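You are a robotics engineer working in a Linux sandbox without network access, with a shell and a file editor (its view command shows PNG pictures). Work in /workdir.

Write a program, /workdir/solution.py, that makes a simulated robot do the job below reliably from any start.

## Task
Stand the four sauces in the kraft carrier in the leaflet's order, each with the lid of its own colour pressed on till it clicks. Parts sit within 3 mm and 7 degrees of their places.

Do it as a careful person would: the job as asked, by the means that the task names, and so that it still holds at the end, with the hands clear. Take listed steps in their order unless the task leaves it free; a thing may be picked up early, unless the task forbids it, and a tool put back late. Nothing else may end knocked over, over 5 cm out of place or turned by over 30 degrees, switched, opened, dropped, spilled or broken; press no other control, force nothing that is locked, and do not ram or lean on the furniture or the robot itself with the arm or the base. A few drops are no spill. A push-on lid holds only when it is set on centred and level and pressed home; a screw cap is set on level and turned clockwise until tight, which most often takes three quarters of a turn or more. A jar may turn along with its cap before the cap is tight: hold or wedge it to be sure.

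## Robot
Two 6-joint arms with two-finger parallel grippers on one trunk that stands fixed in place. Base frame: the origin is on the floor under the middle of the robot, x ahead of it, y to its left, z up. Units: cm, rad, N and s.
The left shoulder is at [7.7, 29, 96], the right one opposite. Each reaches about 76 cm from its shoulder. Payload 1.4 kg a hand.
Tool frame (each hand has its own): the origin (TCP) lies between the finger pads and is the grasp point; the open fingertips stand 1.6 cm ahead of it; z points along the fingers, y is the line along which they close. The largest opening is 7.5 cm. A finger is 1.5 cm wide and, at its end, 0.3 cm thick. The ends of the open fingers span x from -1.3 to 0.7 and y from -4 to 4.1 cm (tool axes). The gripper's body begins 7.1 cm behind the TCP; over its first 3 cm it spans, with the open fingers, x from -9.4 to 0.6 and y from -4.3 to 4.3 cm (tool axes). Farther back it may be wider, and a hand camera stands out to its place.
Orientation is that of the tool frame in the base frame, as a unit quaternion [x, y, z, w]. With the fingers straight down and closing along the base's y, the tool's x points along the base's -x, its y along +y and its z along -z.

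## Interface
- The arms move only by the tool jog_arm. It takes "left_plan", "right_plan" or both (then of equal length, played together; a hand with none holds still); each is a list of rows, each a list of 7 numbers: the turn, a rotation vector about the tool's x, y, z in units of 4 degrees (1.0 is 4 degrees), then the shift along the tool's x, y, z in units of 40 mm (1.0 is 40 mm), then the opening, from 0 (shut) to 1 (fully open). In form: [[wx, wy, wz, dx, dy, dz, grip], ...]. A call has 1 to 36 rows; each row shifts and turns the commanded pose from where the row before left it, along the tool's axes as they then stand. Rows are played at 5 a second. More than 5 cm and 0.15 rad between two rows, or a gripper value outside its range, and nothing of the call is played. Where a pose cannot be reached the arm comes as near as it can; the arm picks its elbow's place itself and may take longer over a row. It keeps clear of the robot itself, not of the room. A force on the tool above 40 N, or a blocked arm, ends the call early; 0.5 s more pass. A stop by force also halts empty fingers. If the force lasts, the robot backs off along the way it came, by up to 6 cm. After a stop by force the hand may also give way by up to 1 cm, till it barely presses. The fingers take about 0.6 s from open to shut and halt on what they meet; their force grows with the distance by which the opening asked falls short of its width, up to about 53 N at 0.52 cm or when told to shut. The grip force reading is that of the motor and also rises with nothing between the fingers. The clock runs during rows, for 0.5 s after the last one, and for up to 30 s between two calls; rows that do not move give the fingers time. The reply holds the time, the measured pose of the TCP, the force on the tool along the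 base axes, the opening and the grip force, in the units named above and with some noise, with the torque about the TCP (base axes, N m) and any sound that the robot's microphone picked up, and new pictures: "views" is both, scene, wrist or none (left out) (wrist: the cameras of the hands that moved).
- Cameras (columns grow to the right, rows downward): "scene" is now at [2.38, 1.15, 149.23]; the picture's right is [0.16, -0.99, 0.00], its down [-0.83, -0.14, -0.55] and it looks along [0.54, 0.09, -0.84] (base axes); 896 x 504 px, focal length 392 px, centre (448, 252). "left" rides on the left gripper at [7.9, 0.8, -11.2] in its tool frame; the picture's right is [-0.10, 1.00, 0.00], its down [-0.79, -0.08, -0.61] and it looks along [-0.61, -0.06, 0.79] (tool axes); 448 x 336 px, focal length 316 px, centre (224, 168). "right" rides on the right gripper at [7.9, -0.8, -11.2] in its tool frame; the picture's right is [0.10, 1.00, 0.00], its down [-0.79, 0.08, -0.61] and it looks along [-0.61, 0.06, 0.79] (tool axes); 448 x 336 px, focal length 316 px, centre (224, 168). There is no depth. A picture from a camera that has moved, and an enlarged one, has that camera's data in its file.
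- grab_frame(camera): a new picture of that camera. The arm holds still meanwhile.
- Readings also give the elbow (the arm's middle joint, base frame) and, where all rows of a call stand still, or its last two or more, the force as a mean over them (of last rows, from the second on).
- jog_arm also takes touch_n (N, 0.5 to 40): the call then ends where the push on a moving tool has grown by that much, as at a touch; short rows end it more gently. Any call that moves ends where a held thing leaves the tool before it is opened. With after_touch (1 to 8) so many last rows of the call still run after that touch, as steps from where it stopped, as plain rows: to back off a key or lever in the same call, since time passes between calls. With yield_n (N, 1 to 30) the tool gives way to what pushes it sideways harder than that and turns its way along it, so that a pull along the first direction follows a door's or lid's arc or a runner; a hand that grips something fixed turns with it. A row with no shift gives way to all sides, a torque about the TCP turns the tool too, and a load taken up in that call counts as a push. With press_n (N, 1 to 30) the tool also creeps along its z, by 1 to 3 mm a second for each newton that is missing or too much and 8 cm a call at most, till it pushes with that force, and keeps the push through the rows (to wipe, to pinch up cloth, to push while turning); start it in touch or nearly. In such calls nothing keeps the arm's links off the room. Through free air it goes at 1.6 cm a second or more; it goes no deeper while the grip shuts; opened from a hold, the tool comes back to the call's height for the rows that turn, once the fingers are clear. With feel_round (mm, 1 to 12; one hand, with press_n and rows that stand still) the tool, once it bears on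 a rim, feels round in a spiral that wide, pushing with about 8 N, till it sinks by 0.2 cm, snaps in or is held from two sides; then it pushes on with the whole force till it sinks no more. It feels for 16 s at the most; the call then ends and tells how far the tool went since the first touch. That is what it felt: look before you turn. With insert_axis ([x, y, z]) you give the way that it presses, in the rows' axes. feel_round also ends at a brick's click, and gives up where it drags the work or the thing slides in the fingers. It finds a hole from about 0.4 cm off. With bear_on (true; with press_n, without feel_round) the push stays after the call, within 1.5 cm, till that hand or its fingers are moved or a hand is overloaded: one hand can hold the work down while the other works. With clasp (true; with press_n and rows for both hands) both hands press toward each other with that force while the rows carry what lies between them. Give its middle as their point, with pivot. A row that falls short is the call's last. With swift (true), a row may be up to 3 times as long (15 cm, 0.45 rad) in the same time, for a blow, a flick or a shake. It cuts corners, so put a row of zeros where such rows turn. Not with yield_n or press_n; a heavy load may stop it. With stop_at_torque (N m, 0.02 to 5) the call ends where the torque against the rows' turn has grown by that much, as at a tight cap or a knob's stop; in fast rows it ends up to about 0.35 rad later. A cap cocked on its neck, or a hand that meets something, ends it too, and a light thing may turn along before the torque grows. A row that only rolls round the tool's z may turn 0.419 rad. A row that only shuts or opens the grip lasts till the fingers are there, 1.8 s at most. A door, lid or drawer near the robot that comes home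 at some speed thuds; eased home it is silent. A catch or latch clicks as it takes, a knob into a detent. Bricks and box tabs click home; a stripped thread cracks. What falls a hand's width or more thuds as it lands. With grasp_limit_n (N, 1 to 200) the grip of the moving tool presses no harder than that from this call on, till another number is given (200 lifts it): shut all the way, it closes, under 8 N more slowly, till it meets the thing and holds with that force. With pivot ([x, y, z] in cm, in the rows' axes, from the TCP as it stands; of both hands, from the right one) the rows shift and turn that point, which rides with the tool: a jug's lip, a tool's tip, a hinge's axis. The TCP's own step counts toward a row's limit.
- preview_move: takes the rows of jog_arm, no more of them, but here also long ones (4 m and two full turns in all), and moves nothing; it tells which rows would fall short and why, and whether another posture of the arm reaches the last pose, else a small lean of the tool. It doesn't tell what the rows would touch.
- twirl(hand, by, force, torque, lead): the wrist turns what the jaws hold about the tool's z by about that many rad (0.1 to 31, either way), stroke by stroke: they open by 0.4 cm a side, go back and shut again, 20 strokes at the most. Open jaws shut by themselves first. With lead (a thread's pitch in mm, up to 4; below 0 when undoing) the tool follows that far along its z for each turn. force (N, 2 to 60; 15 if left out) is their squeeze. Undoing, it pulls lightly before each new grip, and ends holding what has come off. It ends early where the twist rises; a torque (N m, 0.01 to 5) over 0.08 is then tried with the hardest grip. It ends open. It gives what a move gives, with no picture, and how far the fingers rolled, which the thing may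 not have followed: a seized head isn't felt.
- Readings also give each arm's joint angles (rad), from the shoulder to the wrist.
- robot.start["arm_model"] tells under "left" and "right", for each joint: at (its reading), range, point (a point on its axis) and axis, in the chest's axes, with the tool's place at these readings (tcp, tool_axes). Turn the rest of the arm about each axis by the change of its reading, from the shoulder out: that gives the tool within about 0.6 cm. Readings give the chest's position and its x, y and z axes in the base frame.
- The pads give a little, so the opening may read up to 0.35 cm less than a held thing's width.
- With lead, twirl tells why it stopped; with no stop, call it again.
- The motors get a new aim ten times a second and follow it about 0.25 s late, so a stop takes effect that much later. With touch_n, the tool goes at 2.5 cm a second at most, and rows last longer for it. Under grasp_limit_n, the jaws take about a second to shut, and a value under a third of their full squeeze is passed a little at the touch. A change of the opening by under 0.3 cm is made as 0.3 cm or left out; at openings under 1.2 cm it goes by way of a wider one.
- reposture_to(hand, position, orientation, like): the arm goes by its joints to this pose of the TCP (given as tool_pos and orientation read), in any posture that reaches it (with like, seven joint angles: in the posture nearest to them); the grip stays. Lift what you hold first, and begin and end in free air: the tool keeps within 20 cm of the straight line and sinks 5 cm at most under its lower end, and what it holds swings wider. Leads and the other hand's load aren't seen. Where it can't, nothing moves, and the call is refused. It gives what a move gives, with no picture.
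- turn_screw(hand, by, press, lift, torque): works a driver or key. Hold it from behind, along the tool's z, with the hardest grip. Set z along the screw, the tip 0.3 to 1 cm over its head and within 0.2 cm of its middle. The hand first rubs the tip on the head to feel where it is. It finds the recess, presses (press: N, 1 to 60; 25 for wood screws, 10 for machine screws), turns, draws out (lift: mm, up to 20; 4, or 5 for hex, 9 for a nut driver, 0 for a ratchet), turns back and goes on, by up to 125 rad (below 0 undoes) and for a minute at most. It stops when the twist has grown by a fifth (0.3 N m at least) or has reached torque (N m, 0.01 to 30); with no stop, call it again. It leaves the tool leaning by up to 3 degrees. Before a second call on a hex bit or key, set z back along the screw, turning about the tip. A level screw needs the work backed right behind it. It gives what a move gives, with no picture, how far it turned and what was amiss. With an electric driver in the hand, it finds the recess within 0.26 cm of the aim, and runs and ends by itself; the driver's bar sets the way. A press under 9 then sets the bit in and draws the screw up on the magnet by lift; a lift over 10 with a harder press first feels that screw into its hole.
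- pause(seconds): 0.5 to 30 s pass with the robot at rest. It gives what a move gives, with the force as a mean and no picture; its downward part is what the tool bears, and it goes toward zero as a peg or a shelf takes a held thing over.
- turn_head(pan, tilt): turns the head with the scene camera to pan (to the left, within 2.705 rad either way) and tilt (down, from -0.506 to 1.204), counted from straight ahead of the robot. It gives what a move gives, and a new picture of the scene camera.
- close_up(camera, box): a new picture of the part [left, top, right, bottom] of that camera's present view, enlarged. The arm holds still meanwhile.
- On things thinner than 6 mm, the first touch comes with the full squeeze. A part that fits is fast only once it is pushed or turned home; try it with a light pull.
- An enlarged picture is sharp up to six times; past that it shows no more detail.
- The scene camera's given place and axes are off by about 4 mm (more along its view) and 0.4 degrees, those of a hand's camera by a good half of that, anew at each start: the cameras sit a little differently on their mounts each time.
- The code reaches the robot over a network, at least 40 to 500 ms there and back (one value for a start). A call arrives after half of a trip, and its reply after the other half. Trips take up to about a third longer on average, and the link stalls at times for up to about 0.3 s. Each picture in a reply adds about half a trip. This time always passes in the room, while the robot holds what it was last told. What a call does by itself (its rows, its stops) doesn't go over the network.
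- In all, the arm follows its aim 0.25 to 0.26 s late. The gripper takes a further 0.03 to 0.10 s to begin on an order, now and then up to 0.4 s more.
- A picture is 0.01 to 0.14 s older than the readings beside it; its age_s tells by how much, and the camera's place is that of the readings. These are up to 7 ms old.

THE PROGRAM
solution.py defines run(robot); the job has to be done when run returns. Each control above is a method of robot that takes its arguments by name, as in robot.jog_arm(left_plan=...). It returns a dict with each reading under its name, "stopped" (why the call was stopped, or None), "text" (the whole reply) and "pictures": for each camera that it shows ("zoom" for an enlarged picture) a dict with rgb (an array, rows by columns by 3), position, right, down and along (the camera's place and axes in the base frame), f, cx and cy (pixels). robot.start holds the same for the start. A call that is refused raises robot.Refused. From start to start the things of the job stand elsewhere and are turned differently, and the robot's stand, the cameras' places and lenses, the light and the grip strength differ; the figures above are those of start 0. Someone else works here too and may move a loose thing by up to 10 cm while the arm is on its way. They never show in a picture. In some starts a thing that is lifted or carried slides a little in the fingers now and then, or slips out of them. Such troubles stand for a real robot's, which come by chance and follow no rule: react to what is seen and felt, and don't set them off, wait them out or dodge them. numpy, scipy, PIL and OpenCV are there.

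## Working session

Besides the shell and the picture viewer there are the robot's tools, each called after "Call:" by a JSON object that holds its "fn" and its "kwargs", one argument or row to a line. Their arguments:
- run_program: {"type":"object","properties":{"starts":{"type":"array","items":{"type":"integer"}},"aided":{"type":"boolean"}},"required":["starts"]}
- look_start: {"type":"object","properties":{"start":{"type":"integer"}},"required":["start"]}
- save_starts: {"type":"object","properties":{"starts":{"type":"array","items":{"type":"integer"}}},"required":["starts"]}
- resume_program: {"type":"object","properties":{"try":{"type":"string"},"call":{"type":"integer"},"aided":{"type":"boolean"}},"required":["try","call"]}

Start 0 reads:
time: 0.0
left_tool_pos: [30.83, 12.46, 100.87]
left_orientation: [0.007, 1.0, -0.012, 0.004]
left_ft_force: [-0.4, 0.5, 0.1]
left_moment: [0.01, -0.01, -0.03]
left_grip_width: 7.49
left_gripper_force: 0.1
left_joint angles: [0.534, 0.255, 0.0, 1.421, 1.447, 1.553, 0.522]
left_elbow: [13.51, 25.61, 121.49]
right_tool_pos: [26.85, -46.19, 98.0]
right_orientation: [0.007, 1.0, -0.003, -0.003]
right_ft_force: [-0.4, -0.6, -1.0]
right_moment: [-0.01, -0.03, -0.05]
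right_grip_width: 7.49
right_gripper_force: 0.1
right_joint angles: [-0.567, 0.108, 0.0, 1.712, 1.323, 1.58, -0.552]
right_elbow: [10.09, -32.58, 122.19]
chest position: [-0.0, 0.02, 95.99]
chest axes: [[1.0, -0.0002, 0.0], [0.0002, 1.0, 0.0], [0.0, 0.0, 1.0]]
head pan, tilt: [0.164, 0.993]
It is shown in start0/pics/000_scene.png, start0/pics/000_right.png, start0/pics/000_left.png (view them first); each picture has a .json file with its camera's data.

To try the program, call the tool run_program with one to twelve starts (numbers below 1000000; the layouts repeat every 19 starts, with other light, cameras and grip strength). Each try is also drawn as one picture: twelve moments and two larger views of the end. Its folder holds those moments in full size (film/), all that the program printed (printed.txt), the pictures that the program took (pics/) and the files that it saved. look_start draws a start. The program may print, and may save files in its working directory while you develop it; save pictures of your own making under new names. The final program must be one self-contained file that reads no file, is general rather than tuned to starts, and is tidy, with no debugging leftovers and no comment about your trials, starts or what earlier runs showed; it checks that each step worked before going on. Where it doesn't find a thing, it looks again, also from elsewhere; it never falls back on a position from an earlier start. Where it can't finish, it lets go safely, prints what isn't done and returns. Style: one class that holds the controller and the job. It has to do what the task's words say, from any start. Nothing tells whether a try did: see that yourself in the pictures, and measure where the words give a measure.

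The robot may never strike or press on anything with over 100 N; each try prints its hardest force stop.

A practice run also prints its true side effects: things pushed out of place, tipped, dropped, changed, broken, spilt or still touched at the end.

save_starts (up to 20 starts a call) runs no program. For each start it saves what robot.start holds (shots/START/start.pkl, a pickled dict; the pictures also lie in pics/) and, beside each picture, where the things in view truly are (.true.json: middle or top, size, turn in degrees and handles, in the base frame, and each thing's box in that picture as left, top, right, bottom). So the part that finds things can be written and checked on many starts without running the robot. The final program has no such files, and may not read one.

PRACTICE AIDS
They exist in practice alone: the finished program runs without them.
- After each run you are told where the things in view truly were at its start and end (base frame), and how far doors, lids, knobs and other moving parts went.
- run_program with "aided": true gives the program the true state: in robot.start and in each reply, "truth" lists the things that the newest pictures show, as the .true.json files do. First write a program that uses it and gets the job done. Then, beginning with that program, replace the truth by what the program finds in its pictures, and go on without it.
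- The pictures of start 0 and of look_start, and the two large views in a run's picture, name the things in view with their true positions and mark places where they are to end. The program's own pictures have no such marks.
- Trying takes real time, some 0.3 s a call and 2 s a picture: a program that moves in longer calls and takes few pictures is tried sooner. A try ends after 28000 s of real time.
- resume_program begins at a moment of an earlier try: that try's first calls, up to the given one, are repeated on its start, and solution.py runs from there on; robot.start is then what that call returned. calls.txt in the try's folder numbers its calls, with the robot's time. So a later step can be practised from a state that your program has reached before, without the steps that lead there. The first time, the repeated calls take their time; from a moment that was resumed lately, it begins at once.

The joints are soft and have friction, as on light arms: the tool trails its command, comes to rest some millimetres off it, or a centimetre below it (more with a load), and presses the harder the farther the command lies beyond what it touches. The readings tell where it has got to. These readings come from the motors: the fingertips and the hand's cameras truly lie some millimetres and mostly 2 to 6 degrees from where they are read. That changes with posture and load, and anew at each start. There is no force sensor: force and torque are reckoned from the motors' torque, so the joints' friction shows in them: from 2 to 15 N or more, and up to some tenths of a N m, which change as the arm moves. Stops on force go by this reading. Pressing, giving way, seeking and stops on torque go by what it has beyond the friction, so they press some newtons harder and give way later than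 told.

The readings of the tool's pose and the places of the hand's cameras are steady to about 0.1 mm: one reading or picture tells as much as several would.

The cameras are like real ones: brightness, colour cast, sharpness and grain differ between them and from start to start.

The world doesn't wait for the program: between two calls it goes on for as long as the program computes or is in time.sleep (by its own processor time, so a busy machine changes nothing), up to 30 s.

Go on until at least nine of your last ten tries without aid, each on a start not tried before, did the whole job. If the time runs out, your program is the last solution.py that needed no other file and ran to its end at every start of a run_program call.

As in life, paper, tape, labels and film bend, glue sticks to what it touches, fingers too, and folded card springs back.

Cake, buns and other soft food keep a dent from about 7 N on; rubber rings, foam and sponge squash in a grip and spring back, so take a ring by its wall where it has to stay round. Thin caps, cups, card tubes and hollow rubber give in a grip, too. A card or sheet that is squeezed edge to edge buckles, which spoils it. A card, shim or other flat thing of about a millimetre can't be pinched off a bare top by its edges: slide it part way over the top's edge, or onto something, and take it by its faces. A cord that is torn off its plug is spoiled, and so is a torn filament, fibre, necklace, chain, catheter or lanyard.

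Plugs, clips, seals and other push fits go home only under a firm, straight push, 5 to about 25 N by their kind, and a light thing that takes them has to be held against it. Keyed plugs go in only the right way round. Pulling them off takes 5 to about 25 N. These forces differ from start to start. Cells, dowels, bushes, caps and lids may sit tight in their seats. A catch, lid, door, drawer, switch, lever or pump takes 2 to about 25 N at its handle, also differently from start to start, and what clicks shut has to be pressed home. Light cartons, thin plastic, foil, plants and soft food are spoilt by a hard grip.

```bash
cd /workdir; ls -laR . | head -50; cat start0/pics/*.json; nproc; free -g; python3 -V; python3 -c "import cv2, scipy, numpy; print(cv2.__version__, scipy.__version__, numpy.__version__)"
```

```text
.:
total 16
drwxr-xr-x  4 agent agent 4096 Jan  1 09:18 .
drwxr-xr-x 22 root  root  4096 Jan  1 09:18 ..
drwxr-xr-x  2 agent agent 4096 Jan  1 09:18 pics
drwxr-xr-x  3 agent agent 4096 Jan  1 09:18 start0

./pics:
total 8
drwxr-xr-x 2 agent agent 4096 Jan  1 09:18 .
drwxr-xr-x 4 agent agent 4096 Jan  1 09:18 ..

./start0:
total 12
drwxr-xr-x 3 agent agent 4096 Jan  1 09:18 .
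drwxr-xr-x 4 agent agent 4096 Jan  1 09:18 ..
drwxr-xr-x 2 agent agent 4096 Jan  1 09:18 pics

./start0/pics:
total 1040
drwxr-xr-x 2 agent agent   4096 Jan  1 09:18 .
drwxr-xr-x 3 agent agent   4096 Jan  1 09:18 ..
-rw-r--r-- 1 agent agent    197 Jan  1  1970 000_left.json
-rw-r--r-- 1 agent agent 210155 Jan  1  1970 000_left.png
-rw-r--r-- 1 agent agent    198 Jan  1  1970 000_right.json
-rw-r--r-- 1 agent agent 184683 Jan  1  1970 000_right.png
-rw-r--r-- 1 agent agent    194 Jan  1  1970 000_scene.json
-rw-r--r-- 1 agent agent 641402 Jan  1  1970 000_scene.png
{"position": [22.73, 13.45, 112.09], "right": [0.1111, 0.9935, -0.0212], "down": [0.7808, -0.0741, 0.6204], "along": [0.6148, -0.0855, -0.784], "f": 316.1, "cx": 224.0, "cy": 168.0, "age_s": 0.027}{"position": [18.92, -46.76, 109.18], "right": [-0.0824, 0.9966, -0.0048], "down": [0.7914, 0.0682, 0.6076], "along": [0.6058, 0.0462, -0.7943], "f": 316.1, "cx": 224.0, "cy": 168.0, "age_s": 0.028}{"position": [2.38, 1.15, 149.23], "right": [0.1625, -0.9867, 0.0], "down": [-0.8266, -0.1362, -0.5461], "along": [0.5388, 0.0887, -0.8377], "f": 392.1, "cx": 448.0, "cy": 252.0, "age_s": 0.031}2
               total        used        free      shared  buff/cache   available
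Mem:               3           0           3           0           0           3
Swap:              0           0           0
Python 3.13.15
4.12.0 1.16.1 2.3.5
```

View /workdir/start0/pics/000_scene.png

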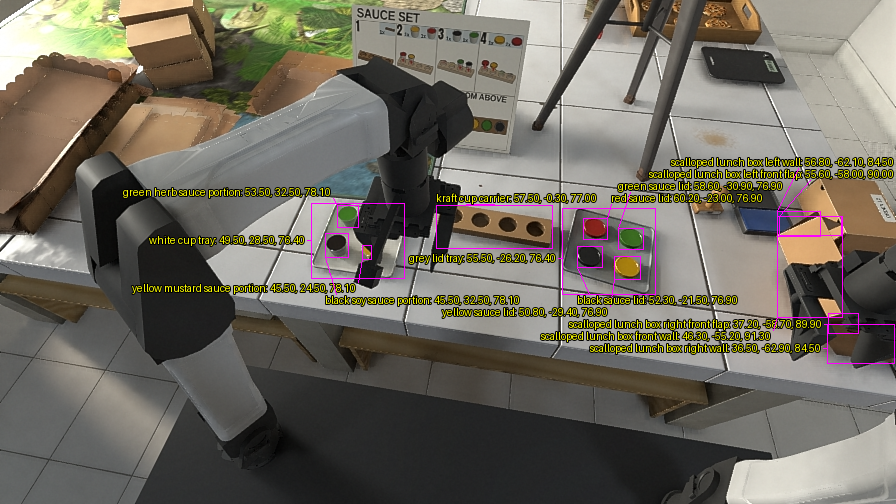

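View /workdir/start0/pics/000_left.png

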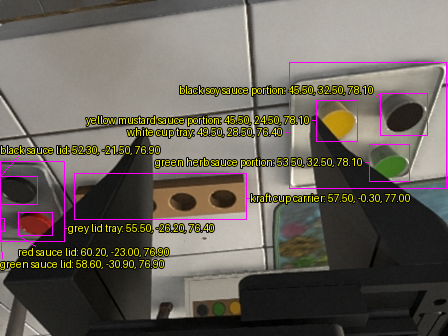

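View /workdir/start0/pics/000_right.png

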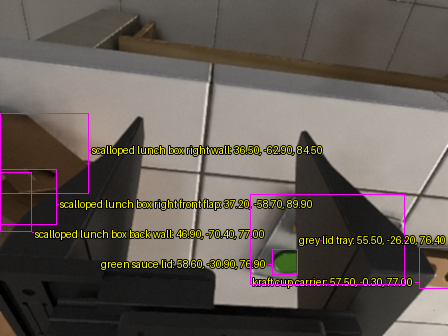

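Call:
{"fn": "save_starts", "kwargs": {
  "starts": [0,1,2,3,4,5,6,7,8,9,10,11,12,13,14,15,16,17,18]
}}

```text
shots/0: start.pkl, pics/000_scene.true.json, pics/000_right.true.json, pics/000_left.true.json
shots/1: start.pkl, pics/000_scene.true.json, pics/000_right.true.json, pics/000_left.true.json
shots/2: start.pkl, pics/000_scene.true.json, pics/000_right.true.json, pics/000_left.true.json
shots/3: start.pkl, pics/000_scene.true.json, pics/000_right.true.json, pics/000_left.true.json
shots/4: start.pkl, pics/000_scene.true.json, pics/000_right.true.json, pics/000_left.true.json
shots/5: start.pkl, pics/000_scene.true.json, pics/000_right.true.json, pics/000_left.true.json
shots/6: start.pkl, pics/000_scene.true.json, pics/000_right.true.json, pics/000_left.true.json
shots/7: start.pkl, pics/000_scene.true.json, pics/000_right.true.json, pics/000_left.true.json
shots/8: start.pkl, pics/000_scene.true.json, pics/000_right.true.json, pics/000_left.true.json
shots/9: start.pkl, pics/000_scene.true.json, pics/000_right.true.json, pics/000_left.true.json
shots/10: start.pkl, pics/000_scene.true.json, pics/000_right.true.json, pics/000_left.true.json
shots/11: start.pkl, pics/000_scene.true.json, pics/000_right.true.json, pics/000_left.true.json
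shots/12: start.pkl, pics/000_scene.true.json, pics/000_right.true.json, pics/000_left.true.json
shots/13: start.pkl, pics/000_scene.true.json, pics/000_right.true.json, pics/000_left.true.json
shots/14: start.pkl, pics/000_scene.true.json, pics/000_right.true.json, pics/000_left.true.json
shots/15: start.pkl, pics/000_scene.true.json, pics/000_right.true.json, pics/000_left.true.json
shots/16: start.pkl, pics/000_scene.true.json, pics/000_right.true.json, pics/000_left.true.json
shots/17: start.pkl, pics/000_scene.true.json, pics/000_right.true.json, pics/000_left.true.json
shots/18: start.pkl, pics/000_scene.true.json, pics/000_right.true.json, pics/000_left.true.json
```

```bash
cd /workdir; ls -R shots/0; cat shots/0/pics/000_scene.true.json; echo; python3 -c "
import pickle
d=pickle.load(open('shots/0/start.pkl','rb'))
for k,v in d.items():
    if k=='pictures':
        for c,p in v.items(): print(c,{a:(b if a!='rgb' else b.shape) for a,b in p.items()})
    else: print(k,':',v)
"
```

```text
shots/0:
pics
start.pkl

shots/0/pics:
000_left.json
000_left.png
000_left.true.json
000_right.json
000_right.png
000_right.true.json
000_scene.json
000_scene.png
000_scene.true.json
{"time_s": 0.0, "things": [{"name": "kraft cup carrier", "centre": [57.5, -0.3, 77.0], "size": [25.5, 6.6, 2.0], "yaw": -93.0, "tilt": 0, "foot_top_z": [76.0, 78.0], "box": [436, 205, 552, 248]}, {"name": "yellow mustard sauce portion", "centre": [45.5, 24.5, 78.1], "size": [4.6, 4.6, 3.4], "yaw": -90.0, "tilt": 0, "foot_top_z": [76.4, 79.8], "box": [362, 245, 371, 259]}, {"name": "green herb sauce portion", "centre": [53.5, 32.5, 78.1], "size": [4.6, 4.6, 3.4], "yaw": -90.0, "tilt": 0, "foot_top_z": [76.4, 79.8], "box": [337, 205, 358, 227]}, {"name": "black soy sauce portion", "centre": [45.5, 32.5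, 78.1], "size": [4.6, 4.6, 3.4], "yaw": -90.0, "tilt": 0, "foot_top_z": [76.4, 79.8], "box": [325, 233, 348, 257]}, {"name": "red sauce lid", "centre": [60.2, -23.0, 76.9], "size": [5.0, 5.0, 1.0], "yaw": -101.0, "tilt": 0, "foot_top_z": [76.4, 77.4], "box": [583, 218, 607, 239]}, {"name": "yellow sauce lid", "centre": [50.8, -29.4, 76.9], "size": [5.0, 5.0, 1.0], "yaw": -101.0, "tilt": 0, "foot_top_z": [76.4, 77.4], "box": [614, 256, 640, 279]}, {"name": "green sauce lid", "centre": [58.6, -30.9, 76.9], "size": [5.0, 5.0, 1.0], "yaw": -101.0, "tilt": 0, "foot_top_z": [76.4, 77.4], "box": [618, 228, 643, 249]}, {"name": "black sauce lid", "centre": [52.3, -21.5, 76.9], "size": [5.0, 5.0, 1.0], "yaw": -101.0, "tilt": 0, "foot_top_z": [76.4, 77.4], "box": [577, 246, 602, 267]}, {"name": "scalloped lunch box right front flap", "centre": [37.2, -58.7, 89.9], "moves": "turns", "axis": [0.02, -0.41, 0.91], "pivot": [37.6, -55.6, 91.3], "now": 82.6, "shut_open": [0.0, 90.0], "box": [828, 313, 858, 333]}, {"name": "scalloped lunch box front wall", "centre": [46.3, -55.2, 91.3], "handles": [[46.4, -56.3, 93.8]], "moves": "turns", "axis": [1.0, 0.04, 0.0], "pivot": [46.2, -53.8, 88.0], "now": 71.9, "shut_open": [0.0, 90.0], "box": [777, 216, 842, 317]}, {"name": "scalloped lunch box right wall", "centre": [36.5, -62.9, 84.5], "handles": [[35.5, -64.7, 86.4]], "moves": "turns", "axis": [-0.03, 0.74, 0.67], "pivot": [37.7, -60.7, 82.0], "now": 69.4, "shut_open": [0.0, 90.0], "box": [827, 324, 894, 363]}, {"name": "scalloped lunch box left front flap", "centre": [55.6, -58.0, 90.0], "moves": "turns", "axis": [-0.02, 0.41, -0.91], "pivot": [55.0, -54.9, 91.3], "now": 82.5, "shut_open": [0.0, 90.0], "box": [779, 216, 841, 235]}, {"name": "white cup tray", "centre": [49.5, 28.5, 76.4],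 "size": [18.0, 18.0, 0.8], "yaw": -90.0, "tilt": 0, "foot_top_z": [76.0, 76.8], "box": [311, 203, 404, 278]}, {"name": "scalloped lunch box left wall", "centre": [56.8, -62.1, 84.5], "handles": [[57.8, -63.8, 86.4]], "moves": "turns", "axis": [0.03, -0.74, -0.67], "pivot": [55.4, -59.9, 82.0], "now": 69.0, "shut_open": [0.0, 90.0], "box": [777, 211, 820, 236]}, {"name": "scalloped lunch box back wall", "centre": [46.9, -70.4, 77.0], "handles": [[47.0, -73.2, 77.7]], "moves": "turns", "axis": [-1.0, -0.04, 0.0], "pivot": [46.8, -66.8, 76.1], "now": 57.3, "shut_open": [0.0, 90.0]}, {"name": "grey lid tray", "centre": [55.5, -26.2, 76.4], "size": [18.0, 18.0, 0.8], "yaw": -101.0, "tilt": 0, "foot_top_z": [76.0, 76.8], "box": [562, 208, 655, 294]}]}
stopped : None
text : time: 0.0
left_tool_pos: [30.83, 12.46, 100.87]
left_orientation: [0.007, 1.0, -0.012, 0.004]
left_ft_force: [-0.4, 0.5, 0.1]
left_moment: [0.01, -0.01, -0.03]
left_grip_width: 7.49
left_gripper_force: 0.1
left_joint angles: [0.534, 0.255, 0.0, 1.421, 1.447, 1.553, 0.522]
left_elbow: [13.51, 25.61, 121.49]
right_tool_pos: [26.85, -46.19, 98.0]
right_orientation: [0.007, 1.0, -0.003, -0.003]
right_ft_force: [-0.4, -0.6, -1.0]
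right_moment: [-0.01, -0.03, -0.05]
right_grip_width: 7.49
right_gripper_force: 0.1
right_joint angles: [-0.567, 0.108, 0.0, 1.712, 1.323, 1.58, -0.552]
right_elbow: [10.09, -32.58, 122.19]
chest position: [-0.0, 0.02, 95.99]
chest axes: [[1.0, -0.0002, 0.0], [0.0002, 1.0, 0.0], [0.0, 0.0, 1.0]]
head pan, tilt: [0.164, 0.993]
time : 0.0
left_tool_pos : [30.83, 12.46, 100.87]
left_orientation : [0.007, 1.0, -0.012, 0.004]
left_ft_force : [-0.4, 0.5, 0.1]
left_moment : [0.01, -0.01, -0.03]
left_grip_width : 7.49
left_gripper_force : 0.1
left_joint angles : [0.534, 0.255, 0.0, 1.421, 1.447, 1.553, 0.522]
left_elbow : [13.51, 25.61, 121.49]
right_tool_pos : [26.85, -46.19, 98.0]
right_orientation : [0.007, 1.0, -0.003, -0.003]
right_ft_force : [-0.4, -0.6, -1.0]
right_moment : [-0.01, -0.03, -0.05]
right_grip_width : 7.49
right_gripper_force : 0.1
right_joint angles : [-0.567, 0.108, 0.0, 1.712, 1.323, 1.58, -0.552]
right_elbow : [10.09, -32.58, 122.19]
chest position : [-0.0, 0.02, 95.99]
chest axes : [[1.0, -0.0002, 0.0], [0.0002, 1.0, 0.0], [0.0, 0.0, 1.0]]
head pan, tilt : [0.164, 0.993]
scene {'position': array([  2.38,   1.15, 149.23]), 'right': array([ 0.1625, -0.9867,  0.    ]), 'down': array([-0.8266, -0.1362, -0.5461]), 'along': array([ 0.5388,  0.0887, -0.8377]), 'f': 392.1, 'cx': 448.0, 'cy': 252.0, 'age_s': 0.031, 'rgb': (504, 896, 3)}
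right {'position': array([ 18.92, -46.76, 109.18]), 'right': array([-0.0824,  0.9966, -0.0048]), 'down': array([0.7914, 0.0682, 0.6076]), 'along': array([ 0.6058,  0.0462, -0.7943]), 'f': 316.1, 'cx': 224.0, 'cy': 168.0, 'age_s': 0.028, 'rgb': (336, 448, 3)}
left {'position': array([ 22.73,  13.45, 112.09]), 'right': array([ 0.1111,  0.9935, -0.0212]), 'down': array([ 0.7808, -0.0741,  0.6204]), 'along': array([ 0.6148, -0.0855, -0.784 ]), 'f': 316.1, 'cx': 224.0, 'cy': 168.0, 'age_s': 0.027, 'rgb': (336, 448, 3)}
arm_model : {'left': {'at': [0.53459, 0.25499, 0.0, 1.42105, 1.44653, 1.55422, 0.52133], 'range': [[-2.58309, 3.01942], [-1.53589, 2.05949], [0.0, 0.0], [0.03491, 3.05433], [-1.53589, 1.53589], [0.03491, 3.10669], [-2.05949, 2.05949]], 'point': [[6.0, 30.0, -4.09], [7.72, 28.98, 0.0], [7.72, 28.98, 0.0], [13.45, 25.59, 25.55], [34.96, 12.85, 28.94], [38.48, 10.77, 21.62], [35.11, 12.7, 18.01]], 'axis': [[0.0, 0.0, -1.0], [0.5095, 0.8605, 0.0], [0.0, 0.0, 0.0], [0.5095, 0.8605, 0.0], [0.5095, 0.8605, 0.0], [0.8603, -0.5094, 0.019], [-0.0079, 0.024, 0.9997]], 'slides': [False, False, False, False, False, False, False], 'tcp': [30.81, 12.44, 4.88], 'tool_axes': [[-0.9999, 0.0133, -0.0082], [0.0135, 0.9996, -0.0239], [0.0079, -0.024, -0.9997]]}, 'right': {'at': [-0.56671, 0.10769, 0.0, 1.71269, 1.32261, 1.57987, -0.55222], 'range': [[-2.58309, 3.01942], [-1.53589, 2.05949], [0.0, 0.0], [0.03491, 3.05433], [-1.53589, 1.53589], [0.03491, 3.10669], [-2.05949, 2.05949]], 'point': [[6.0, -30.0, -4.09], [7.69, -31.07, 0.0], [7.69, -31.07, 0.0], [10.08, -32.6, 26.25], [31.36, -46.14, 26.01], [34.68, -48.25, 18.6], [31.33, -46.16, 15.08]], 'axis': [[0.0, 0.0, 1.0], [0.5369, 0.8437, 0.0], [0.0, 0.0, 0.0], [0.5369, 0.8437, 0.0], [0.5369, 0.8437, 0.0], [-0.8437, 0.5369, 0.0015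], [-0.0061, -0.0068, -1.0]], 'slides': [False, False, False, False, False, False, False], 'tcp': [26.85, -46.18, 2.01], 'tool_axes': [[-0.9999, 0.0145, 0.006], [0.0145, 0.9999, -0.0069], [-0.0061, -0.0068, -1.0]]}}
```

```bash
cd /workdir; python3 -c "
from PIL import Image
for g in range(0,19,4):
    W=Image.new('RGB',(1792,1008))
    for k in range(4):
        if g+k<19: W.paste(Image.open(f'shots/{g+k}/pics/000_scene.png'),((k%2)*896,(k//2)*504))
    W.save(f'pics/m{g}.png')
"
python3 - <<'E'
import json,pickle
for s in range(19):
    d=pickle.load(open(f'/workdir/shots/{s}/start.pkl','rb'))
    T={}
    for c in ('scene','left','right'):
        for t in json.load(open(f'/workdir/shots/{s}/pics/000_{c}.true.json'))['things']:
            T[t['name']]=t
    print('==',s,d['left_tool_pos'],d['right_tool_pos'],d['chest position'],d['head pan, tilt'],d['scene']['position'],d['scene']['f'],d['left']['f'],d['right']['f'])
    for n,t in sorted(T.items()):
        if 'size' in t: print('   ',n,t['centre'],t['size'],t['yaw'],t['tilt'])
E
```

```text
Traceback (most recent call last):
  File "<stdin>", line 8, in <module>
KeyError: 'scene'
```

View /workdir/pics/m0.png

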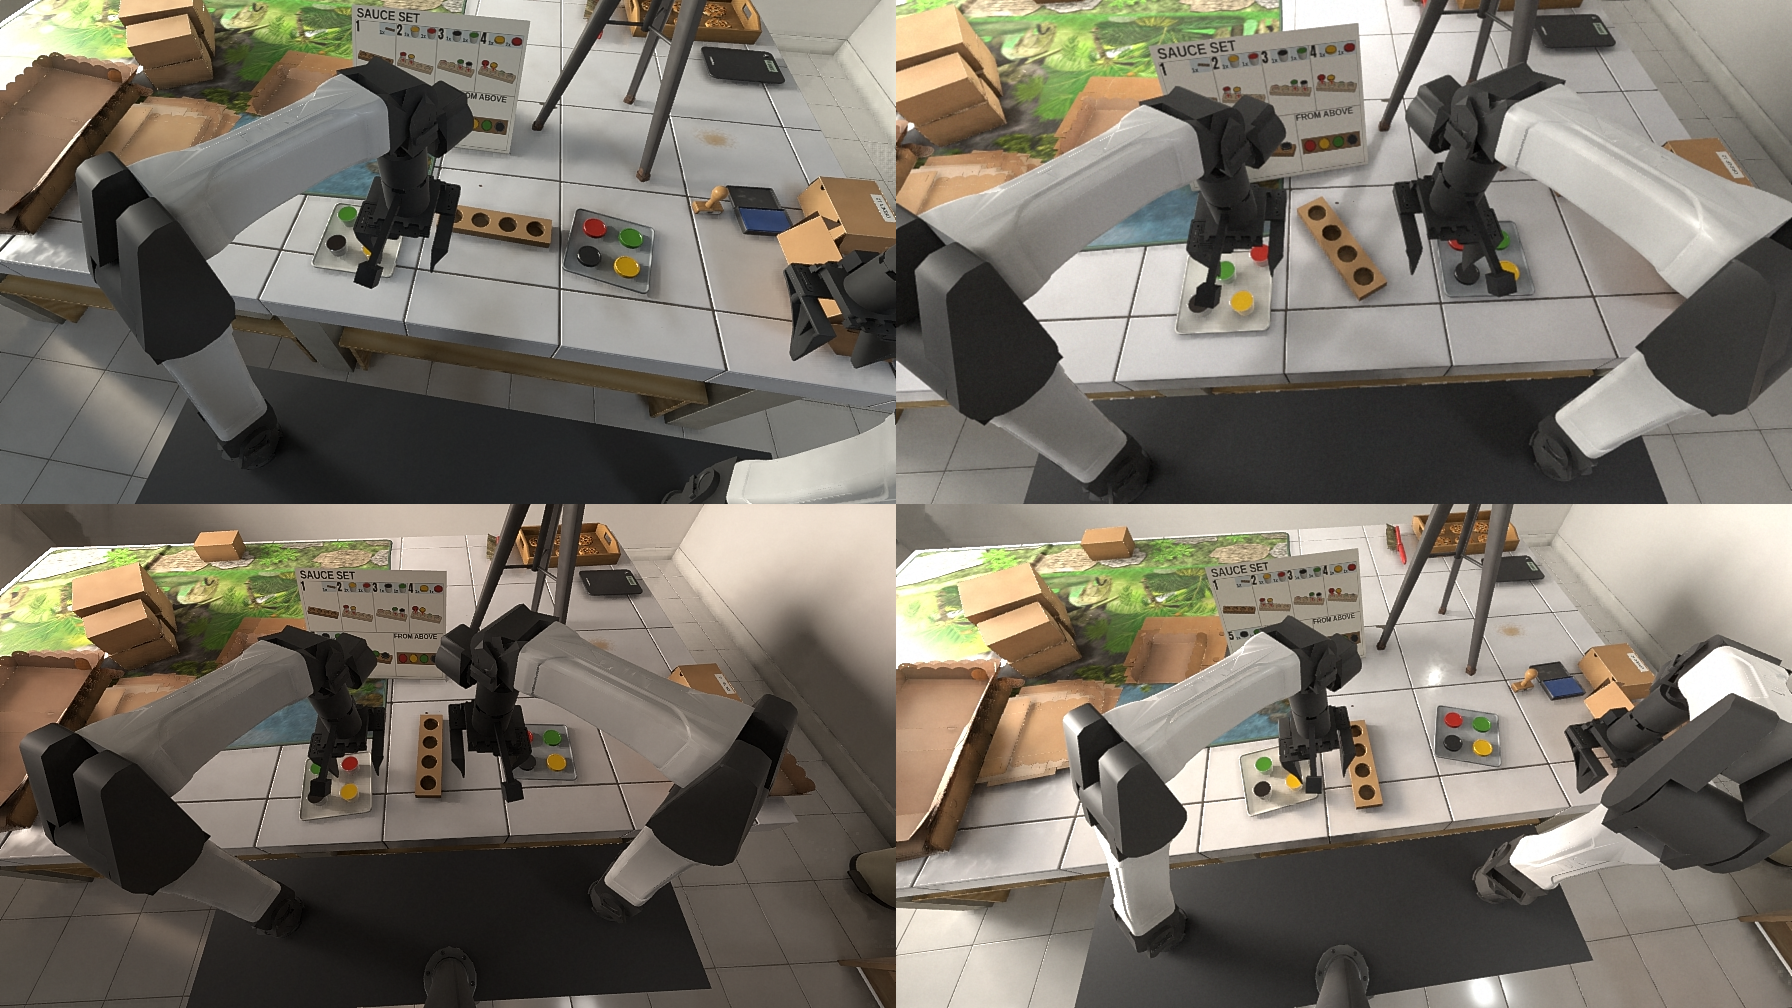

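```bash
cd /workdir; python3 - <<'E'
import json,pickle
for s in range(19):
    d=pickle.load(open(f'/workdir/shots/{s}/start.pkl','rb'))
    T={}
    for c in ('scene','left','right'):
        for t in json.load(open(f'/workdir/shots/{s}/pics/000_{c}.true.json'))['things']:
            T[t['name']]=t
    if s==0: print(d.keys())
    P=d['pictures']
    print('==',s,d['left_tool_pos'],d['right_tool_pos'],d['chest position'],d['head pan, tilt'],P['scene']['position'],P['scene']['f'],P['left']['f'],P['right']['f'])
    for n,t in sorted(T.items()):
        if 'size' in t and ('sauce' in n or 'carrier' in n or 'tray' in n or 'leaf' in n) : print('   ',n[:14],t['centre'],t['yaw'],end=';')
    print()
    print('      other:',[n for n in T if not ('sauce' in n or 'carrier' in n or 'tray' in n or 'lunch' in n)])
E
```

```text
dict_keys(['stopped', 'text', 'time', 'left_tool_pos', 'left_orientation', 'left_ft_force', 'left_moment', 'left_grip_width', 'left_gripper_force', 'left_joint angles', 'left_elbow', 'right_tool_pos', 'right_orientation', 'right_ft_force', 'right_moment', 'right_grip_width', 'right_gripper_force', 'right_joint angles', 'right_elbow', 'chest position', 'chest axes', 'head pan, tilt', 'pictures', 'arm_model'])
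== 0 [30.83, 12.46, 100.87] [26.85, -46.19, 98.0] [-0.0, 0.02, 95.99] [0.164, 0.993] [  2.38   1.15 149.23] 392.1 316.1 316.1
    black sauce li [52.3, -21.5, 76.9] -101.0;    black soy sauc [45.5, 32.5, 78.1] -90.0;    green herb sau [53.5, 32.5, 78.1] -90.0;    green sauce li [58.6, -30.9, 76.9] -101.0;    grey lid tray [55.5, -26.2, 76.4] -101.0;    kraft cup carr [57.5, -0.3, 77.0] -93.0;    red sauce lid [60.2, -23.0, 76.9] -101.0;    white cup tray [49.5, 28.5, 76.4] -90.0;    yellow mustard [45.5, 24.5, 78.1] -90.0;    yellow sauce l [50.8, -29.4, 76.9] -101.0;
      other: []
== 1 [31.17, 13.41, 97.87] [29.57, -15.4, 100.28] [-0.0, -0.0, 96.0] [-0.04, 1.03] [  2.24  -0.27 148.96] 403.4 316.1 316.1
    black sauce li [39.7, -26.7, 76.9] -91.0;    black soy sauc [34.6, 25.9, 78.1] -90.0;    green herb sau [41.4, 22.0, 78.1] 132.0;    green sauce li [47.5, -34.8, 76.9] -91.0;    grey lid tray [43.6, -30.7, 76.4] -91.0;    kraft cup carr [47.6, -1.0, 77.0] 29.0;    red chilli sau [45.1, 15.0, 78.1] -178.0;    red sauce lid [47.7, -26.8, 76.9] -91.0;    white cup tray [38.6, 21.9, 76.4] -90.0;    yellow mustard [34.6, 17.9, 78.1] -90.0;    yellow sauce l [39.5, -34.7, 76.9] -91.0;
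      other: []
== 2 [29.39, 16.26, 97.87] [26.43, -7.96, 101.78] [-0.01, -0.0, 96.01] [-0.047, 1.042] [  2.15  -0.32 148.88] 300.8 316.1 316.1
    black sauce li [41.0, -22.9, 76.9] -94.0;    black soy sauc [32.6, 31.4, 78.1] -85.0;    green herb sau [40.6, 32.1, 78.1] -85.0;    green sauce li [48.3, -31.5, 76.9] -94.0;    grey lid tray [44.7, -27.2, 76.4] -94.0;    kraft cup carr [44.8, 3.2, 77.0] -3.0;    red chilli sau [41.3, 24.2, 78.1] -85.0;    red sauce lid [48.9, -23.5, 76.9] -94.0;    white cup tray [37.0, 27.8, 76.4] -85.0;    yellow mustard [33.4, 23.4, 78.1] -85.0;    yellow sauce l [40.4, -30.9, 76.9] -94.0;
      other: []
== 3 [27.03, -0.86, 98.39] [19.29, -51.79, 97.61] [0.01, 0.01, 96.0] [-0.122, 1.056] [  2.02  -0.81 148.78] 303.8 316.1 316.1
    black sauce li [42.8, -36.7, 76.9] -108.0;    black soy sauc [34.1, 15.0, 78.1] -80.0;    green herb sau [41.1, 14.7, 78.1] 88.0;    green sauce li [47.9, -46.8, 76.9] -108.0;    grey lid tray [45.4, -41.8, 76.4] -108.0;    kraft cup carr [40.1, -10.4, 77.0] 1.0;    red chilli sau [43.4, 8.5, 78.1] -80.0;    red sauce lid [50.4, -39.2, 76.9] -108.0;    white cup tray [38.8, 11.8, 76.4] -80.0;    yellow mustard [35.5, 7.2, 78.1] -80.0;    yellow sauce l [40.3, -44.3, 76.9] -108.0;
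      other: []
== 4 [28.46, 17.5, 100.98] [25.68, -8.44, 100.16] [0.0, 0.01, 96.0] [0.213, 1.051] [  1.95   1.41 148.82] 304.1 316.1 316.1
    black sauce li [38.1, -18.2, 76.9] -87.0;    black soy sauc [28.6, 38.0, 78.1] -86.0;    green herb sau [36.6, 38.5, 78.1] -86.0;    grey lid tray [42.4, -22.0, 76.4] -87.0;    kraft cup carr [43.9, 4.8, 77.0] -151.0;    red chilli sau [37.1, 30.5, 78.1] -86.0;    red sauce lid [46.1, -17.7, 76.9] -87.0;    white cup tray [32.9, 34.2, 76.4] -86.0;    yellow mustard [29.2, 30.0, 78.1] -86.0;    yellow sauce l [38.6, -26.2, 76.9] -87.0;
      other: []
== 5 [31.85, 10.27, 98.23] [25.29, -47.75, 101.43] [-0.01, 0.0, 95.99] [-0.155, 1.031] [  2.14  -1.06 148.95] 350.8 316.1 316.1
    black sauce li [45.4, -24.7, 76.9] -94.0;    black soy sauc [38.5, 27.7, 78.1] -96.0;    green herb sau [46.5, 26.9, 78.1] -96.0;    green sauce li [52.8, -33.3, 76.9] -94.0;    grey lid tray [49.1, -29.0, 76.4] -94.0;    kraft cup carr [55.9, -5.2, 77.0] -49.0;    red chilli sau [47.6, 15.8, 78.1] -131.0;    red sauce lid [53.4, -25.3, 76.9] -94.0;    white cup tray [42.1, 23.3, 76.4] -96.0;    yellow mustard [37.7, 19.8, 78.1] -96.0;    yellow sauce l [44.8, -32.7, 76.9] -94.0;
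      other: []
== 6 [28.54, 42.68, 97.59] [23.21, -49.64, 97.75] [0.01, 0.01, 95.99] [-0.058, 1.03] [  2.23  -0.39 148.97] 365.9 316.1 316.1
    black sauce li [47.4, -30.7, 76.9] -99.0;    black soy sauc [40.8, 22.0, 78.1] -90.0;    green herb sau [51.3, 23.9, 78.1] 102.0;    green sauce li [54.1, -39.8, 76.9] -99.0;    grey lid tray [50.7, -35.3, 76.4] -99.0;    kraft cup carr [46.6, -6.6, 77.0] 161.0;    red chilli sau [48.8, 14.0, 78.1] -90.0;    red sauce lid [55.3, -31.9, 76.9] -99.0;    white cup tray [44.8, 18.0, 76.4] -90.0;    yellow mustard [40.8, 14.0, 78.1] -90.0;    yellow sauce l [46.2, -38.6, 76.9] -99.0;
      other: []
== 7 [27.21, 44.3, 99.69] [24.74, -47.7, 100.83] [-0.01, 0.0, 95.99] [0.101, 1.096] [  1.76   0.65 148.53] 372.5 316.1 316.1
    black sauce li [45.9, -27.5, 76.9] -95.0;    black soy sauc [40.8, 27.0, 78.1] -90.0;    green herb sau [51.5, 28.9, 78.1] 83.0;    green sauce li [53.2, -36.1, 76.9] -95.0;    grey lid tray [49.5, -31.8, 76.4] -95.0;    kraft cup carr [55.3, -2.3, 77.0] -16.0;    red chilli sau [47.2, 19.2, 78.1] -105.0;    red sauce lid [53.9, -28.2, 76.9] -95.0;    white cup tray [44.8, 23.0, 76.4] -90.0;    yellow mustard [40.8, 19.0, 78.1] -90.0;    yellow sauce l [45.2, -35.5, 76.9] -95.0;
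      other: []
== 8 [30.87, 13.26, 97.96] [31.41, -10.61, 98.02] [0.01, -0.0, 96.0] [0.105, 1.072] [  1.93   0.68 148.69] 383.4 316.1 316.1
    black sauce li [37.2, -21.8, 76.9] -100.0;    black soy sauc [30.9, 29.7, 78.1] -94.0;    green herb sau [38.8, 29.2, 78.1] -94.0;    green sauce li [43.6, -31.1, 76.9] -100.0;    grey lid tray [40.4, -26.4, 76.4] -100.0;    kraft cup carr [41.8, 1.2, 77.0] -167.0;    red chilli sau [40.5, 22.7, 78.1] 17.0;    red sauce lid [45.1, -23.2, 76.9] -100.0;    white cup tray [34.6, 25.5, 76.4] -94.0;    yellow mustard [30.4, 21.7, 78.1] -94.0;    yellow sauce l [35.8, -29.7, 76.9] -100.0;
      other: []
== 9 [26.99, 6.07, 97.98] [33.63, -25.49, 97.91] [0.0, 0.01, 96.0] [-0.159, 1.124] [  1.52  -0.98 148.35] 381.2 316.1 316.1
    black sauce li [36.0, -32.2, 76.9] -93.0;    black soy sauc [30.7, 22.3, 78.1] -99.0;    green herb sau [38.6, 21.0, 78.1] -99.0;    green sauce li [43.7, -40.6, 76.9] -93.0;    grey lid tray [39.9, -36.4, 76.4] -93.0;    kraft cup carr [35.9, -9.0, 77.0] -17.0;    red chilli sau [37.3, 13.1, 78.1] -99.0;    red sauce lid [44.0, -32.6, 76.9] -93.0;    white cup tray [34.0, 17.7, 76.4] -99.0;    yellow mustard [29.4, 14.4, 78.1] -99.0;    yellow sauce l [35.7, -40.2, 76.9] -93.0;
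      other: ['rubber stamp']
== 10 [29.23, 41.26, 97.56] [22.18, -50.93, 97.71] [-0.01, 0.01, 95.98] [-0.01, 0.977] [ 2.5800e+00 -9.0000e-02  1.4934e+02] 360.8 316.1 316.1
    black sauce li [45.4, -35.5, 76.9] -95.0;    black soy sauc [40.8, 18.3, 78.1] -93.0;    green herb sau [48.8, 17.8, 78.1] -93.0;    green sauce li [52.8, -44.2, 76.9] -95.0;    grey lid tray [49.1, -39.8, 76.4] -95.0;    kraft cup carr [52.9, -7.7, 77.0] -1.0;    red chilli sau [49.5, 7.4, 78.1] 8.0;    red sauce lid [53.4, -36.2, 76.9] -95.0;    white cup tray [44.6, 14.1, 76.4] -93.0;    yellow mustard [40.3, 10.3, 78.1] -93.0;    yellow sauce l [44.8, -43.5, 76.9] -95.0;
      other: []
== 11 [28.33, 42.87, 100.79] [23.09, -48.77, 101.31] [-0.01, -0.01, 95.99] [-0.157, 1.063] [  1.95  -1.03 148.75] 330.8 316.1 316.1
    black sauce li [42.5, -32.1, 76.9] -90.0;    black soy sauc [35.3, 21.4, 78.1] -85.0;    green herb sau [45.4, 22.9, 78.1] 33.0;    green sauce li [50.4, -40.2, 76.9] -90.0;    grey lid tray [46.4, -36.2, 76.4] -90.0;    kraft cup carr [42.5, -0.1, 77.0] -9.0;    red chilli sau [43.9, 14.1, 78.1] -85.0;    red sauce lid [50.5, -32.2, 76.9] -90.0;    white cup tray [39.6, 17.8, 76.4] -85.0;    yellow mustard [36.0, 13.5, 78.1] -85.0;    yellow sauce l [42.4, -40.1, 76.9] -90.0;
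      other: ['sixth folded box blank right back flap']
== 12 [26.4, 5.75, 98.14] [28.95, -16.49, 97.89] [0.01, 0.01, 95.98] [0.033, 1.002] [  2.41   0.23 149.16] 361.2 316.1 316.1
    black sauce li [41.4, -28.2, 76.9] -88.0;    black soy sauc [36.0, 28.2, 78.1] -91.0;    green herb sau [44.0, 28.0, 78.1] -91.0;    green sauce li [49.7, -35.9, 76.9] -88.0;    grey lid tray [45.5, -32.1, 76.4] -88.0;    kraft cup carr [49.6, -3.9, 77.0] 142.0;    red sauce lid [49.4, -27.9, 76.9] -88.0;    white cup tray [39.9, 24.1, 76.4] -91.0;    yellow mustard [35.8, 20.2, 78.1] -91.0;    yellow sauce l [41.7, -36.2, 76.9] -88.0;
      other: []
== 13 [31.62, 10.21, 98.1] [24.83, -47.92, 97.67] [-0.01, 0.0, 96.02] [-0.182, 1.018] [  2.2   -1.24 149.05] 400.8 316.1 316.1
    black sauce li [50.6, -28.7, 76.9] -81.0;    black soy sauc [42.6, 25.3, 78.1] -80.0;    green herb sau [50.5, 26.7, 78.1] -80.0;    green sauce li [59.7, -35.4, 76.9] -81.0;    grey lid tray [55.1, -32.0, 76.4] -81.0;    kraft cup carr [55.7, -0.8, 77.0] 148.0;    red chilli sau [54.5, 18.1, 78.1] 25.0;    red sauce lid [58.5, -27.5, 76.9] -81.0;    white cup tray [47.2, 22.1, 76.4] -80.0;    yellow mustard [43.9, 17.5, 78.1] -80.0;    yellow sauce l [51.8, -36.6, 76.9] -81.0;
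      other: []
== 14 [29.54, 15.52, 102.77] [29.73, -14.79, 101.35] [0.01, 0.01, 96.01] [-0.068, 1.073] [  1.93  -0.44 148.67] 315.1 316.1 316.1
    black sauce li [40.7, -25.0, 76.9] -92.0;    black soy sauc [35.4, 28.8, 78.1] -96.0;    green herb sau [43.3, 28.0, 78.1] -96.0;    green sauce li [48.4, -33.3, 76.9] -92.0;    grey lid tray [44.5, -29.2, 76.4] -92.0;    kraft cup carr [42.1, 2.8, 77.0] 23.0;    red chilli sau [42.8, 22.1, 78.1] 173.0;    red sauce lid [48.7, -25.3, 76.9] -92.0;    white cup tray [39.0, 24.4, 76.4] -96.0;    yellow mustard [34.6, 20.8, 78.1] -96.0;    yellow sauce l [40.4, -33.0, 76.9] -92.0;
      other: []
== 15 [27.25, 4.22, 97.98] [32.58, -22.68, 100.73] [0.0, 0.0, 96.0] [-0.265, 1.045] [  1.91  -1.77 148.87] 317.5 316.1 316.1
    black sauce li [37.0, -33.8, 76.9] -70.0;    black soy sauc [30.7, 19.8, 78.1] -87.0;    green herb sau [41.5, 21.9, 78.1] -170.0;    green sauce li [47.2, -38.6, 76.9] -70.0;    grey lid tray [42.1, -36.2, 76.4] -70.0;    kraft cup carr [40.9, -7.0, 77.0] -172.0;    red chilli sau [39.2, 12.3, 78.1] -87.0;    red sauce lid [44.5, -31.1, 76.9] -70.0;    white cup tray [35.0, 16.0, 76.4] -87.0;    yellow mustard [31.2, 11.8, 78.1] -87.0;    yellow sauce l [39.7, -41.3, 76.9] -70.0;
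      other: []
== 16 [25.63, 9.83, 102.69] [25.03, -47.98, 97.61] [0.01, 0.0, 95.99] [0.014, 0.965] [2.6500e+00 1.0000e-01 1.4942e+02] 320.6 316.1 316.1
    black sauce li [41.7, -27.5, 76.9] -74.0;    black soy sauc [33.9, 27.1, 78.1] -90.0;    green herb sau [43.2, 28.8, 78.1] 84.0;    green sauce li [51.6, -33.0, 76.9] -74.0;    grey lid tray [46.7, -30.3, 76.4] -74.0;    kraft cup carr [51.2, -2.5, 77.0] -86.0;    red chilli sau [41.9, 19.1, 78.1] -90.0;    red sauce lid [49.4, -25.3, 76.9] -74.0;    white cup tray [37.9, 23.1, 76.4] -90.0;    yellow mustard [33.9, 19.1, 78.1] -90.0;    yellow sauce l [43.9, -35.2, 76.9] -74.0;
      other: []
== 17 [29.25, 40.65, 99.89] [21.34, -50.79, 97.87] [0.01, -0.0, 95.99] [-0.407, 1.192] [  0.63  -2.26 147.95] 337.5 316.1 316.1
    black sauce li [47.5, -38.5, 76.9] -84.0;    black soy sauc [41.0, 17.9, 78.1] -93.0;    green herb sau [49.0, 17.4, 78.1] -93.0;    green sauce li [56.3, -45.6, 76.9] -84.0;    grey lid tray [51.9, -42.1, 76.4] -84.0;    kraft cup carr [52.3, -7.2, 77.0] 153.0;    red chilli sau [47.7, 8.1, 78.1] -156.0;    red sauce lid [55.5, -37.7, 76.9] -84.0;    white cup tray [44.7, 13.7, 76.4] -93.0;    yellow mustard [40.5, 9.9, 78.1] -93.0;    yellow sauce l [48.4, -46.5, 76.9] -84.0;
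      other: ['sixth folded box blank right back flap', 'seventh folded box blank right back flap']
== 18 [29.82, 15.14, 102.79] [31.32, -11.08, 98.07] [0.01, 0.0, 95.99] [0.035, 1.025] [  2.26   0.24 149.  ] 386.4 316.1 316.1
    black sauce li [40.5, -23.4, 76.9] -82.0;    black soy sauc [33.8, 30.5, 78.1] -82.0;    green herb sau [41.7, 31.5, 78.1] -82.0;    green sauce li [49.5, -30.2, 76.9] -82.0;    grey lid tray [45.0, -26.8, 76.4] -82.0;    kraft cup carr [47.4, 3.0, 77.0] -179.0;    red chilli sau [41.5, 22.1, 78.1] -83.0;    red sauce lid [48.4, -22.2, 76.9] -82.0;    white cup tray [38.3, 27.0, 76.4] -82.0;    yellow mustard [34.9, 22.5, 78.1] -82.0;    yellow sauce l [41.6, -31.3, 76.9] -82.0;
      other: []
```

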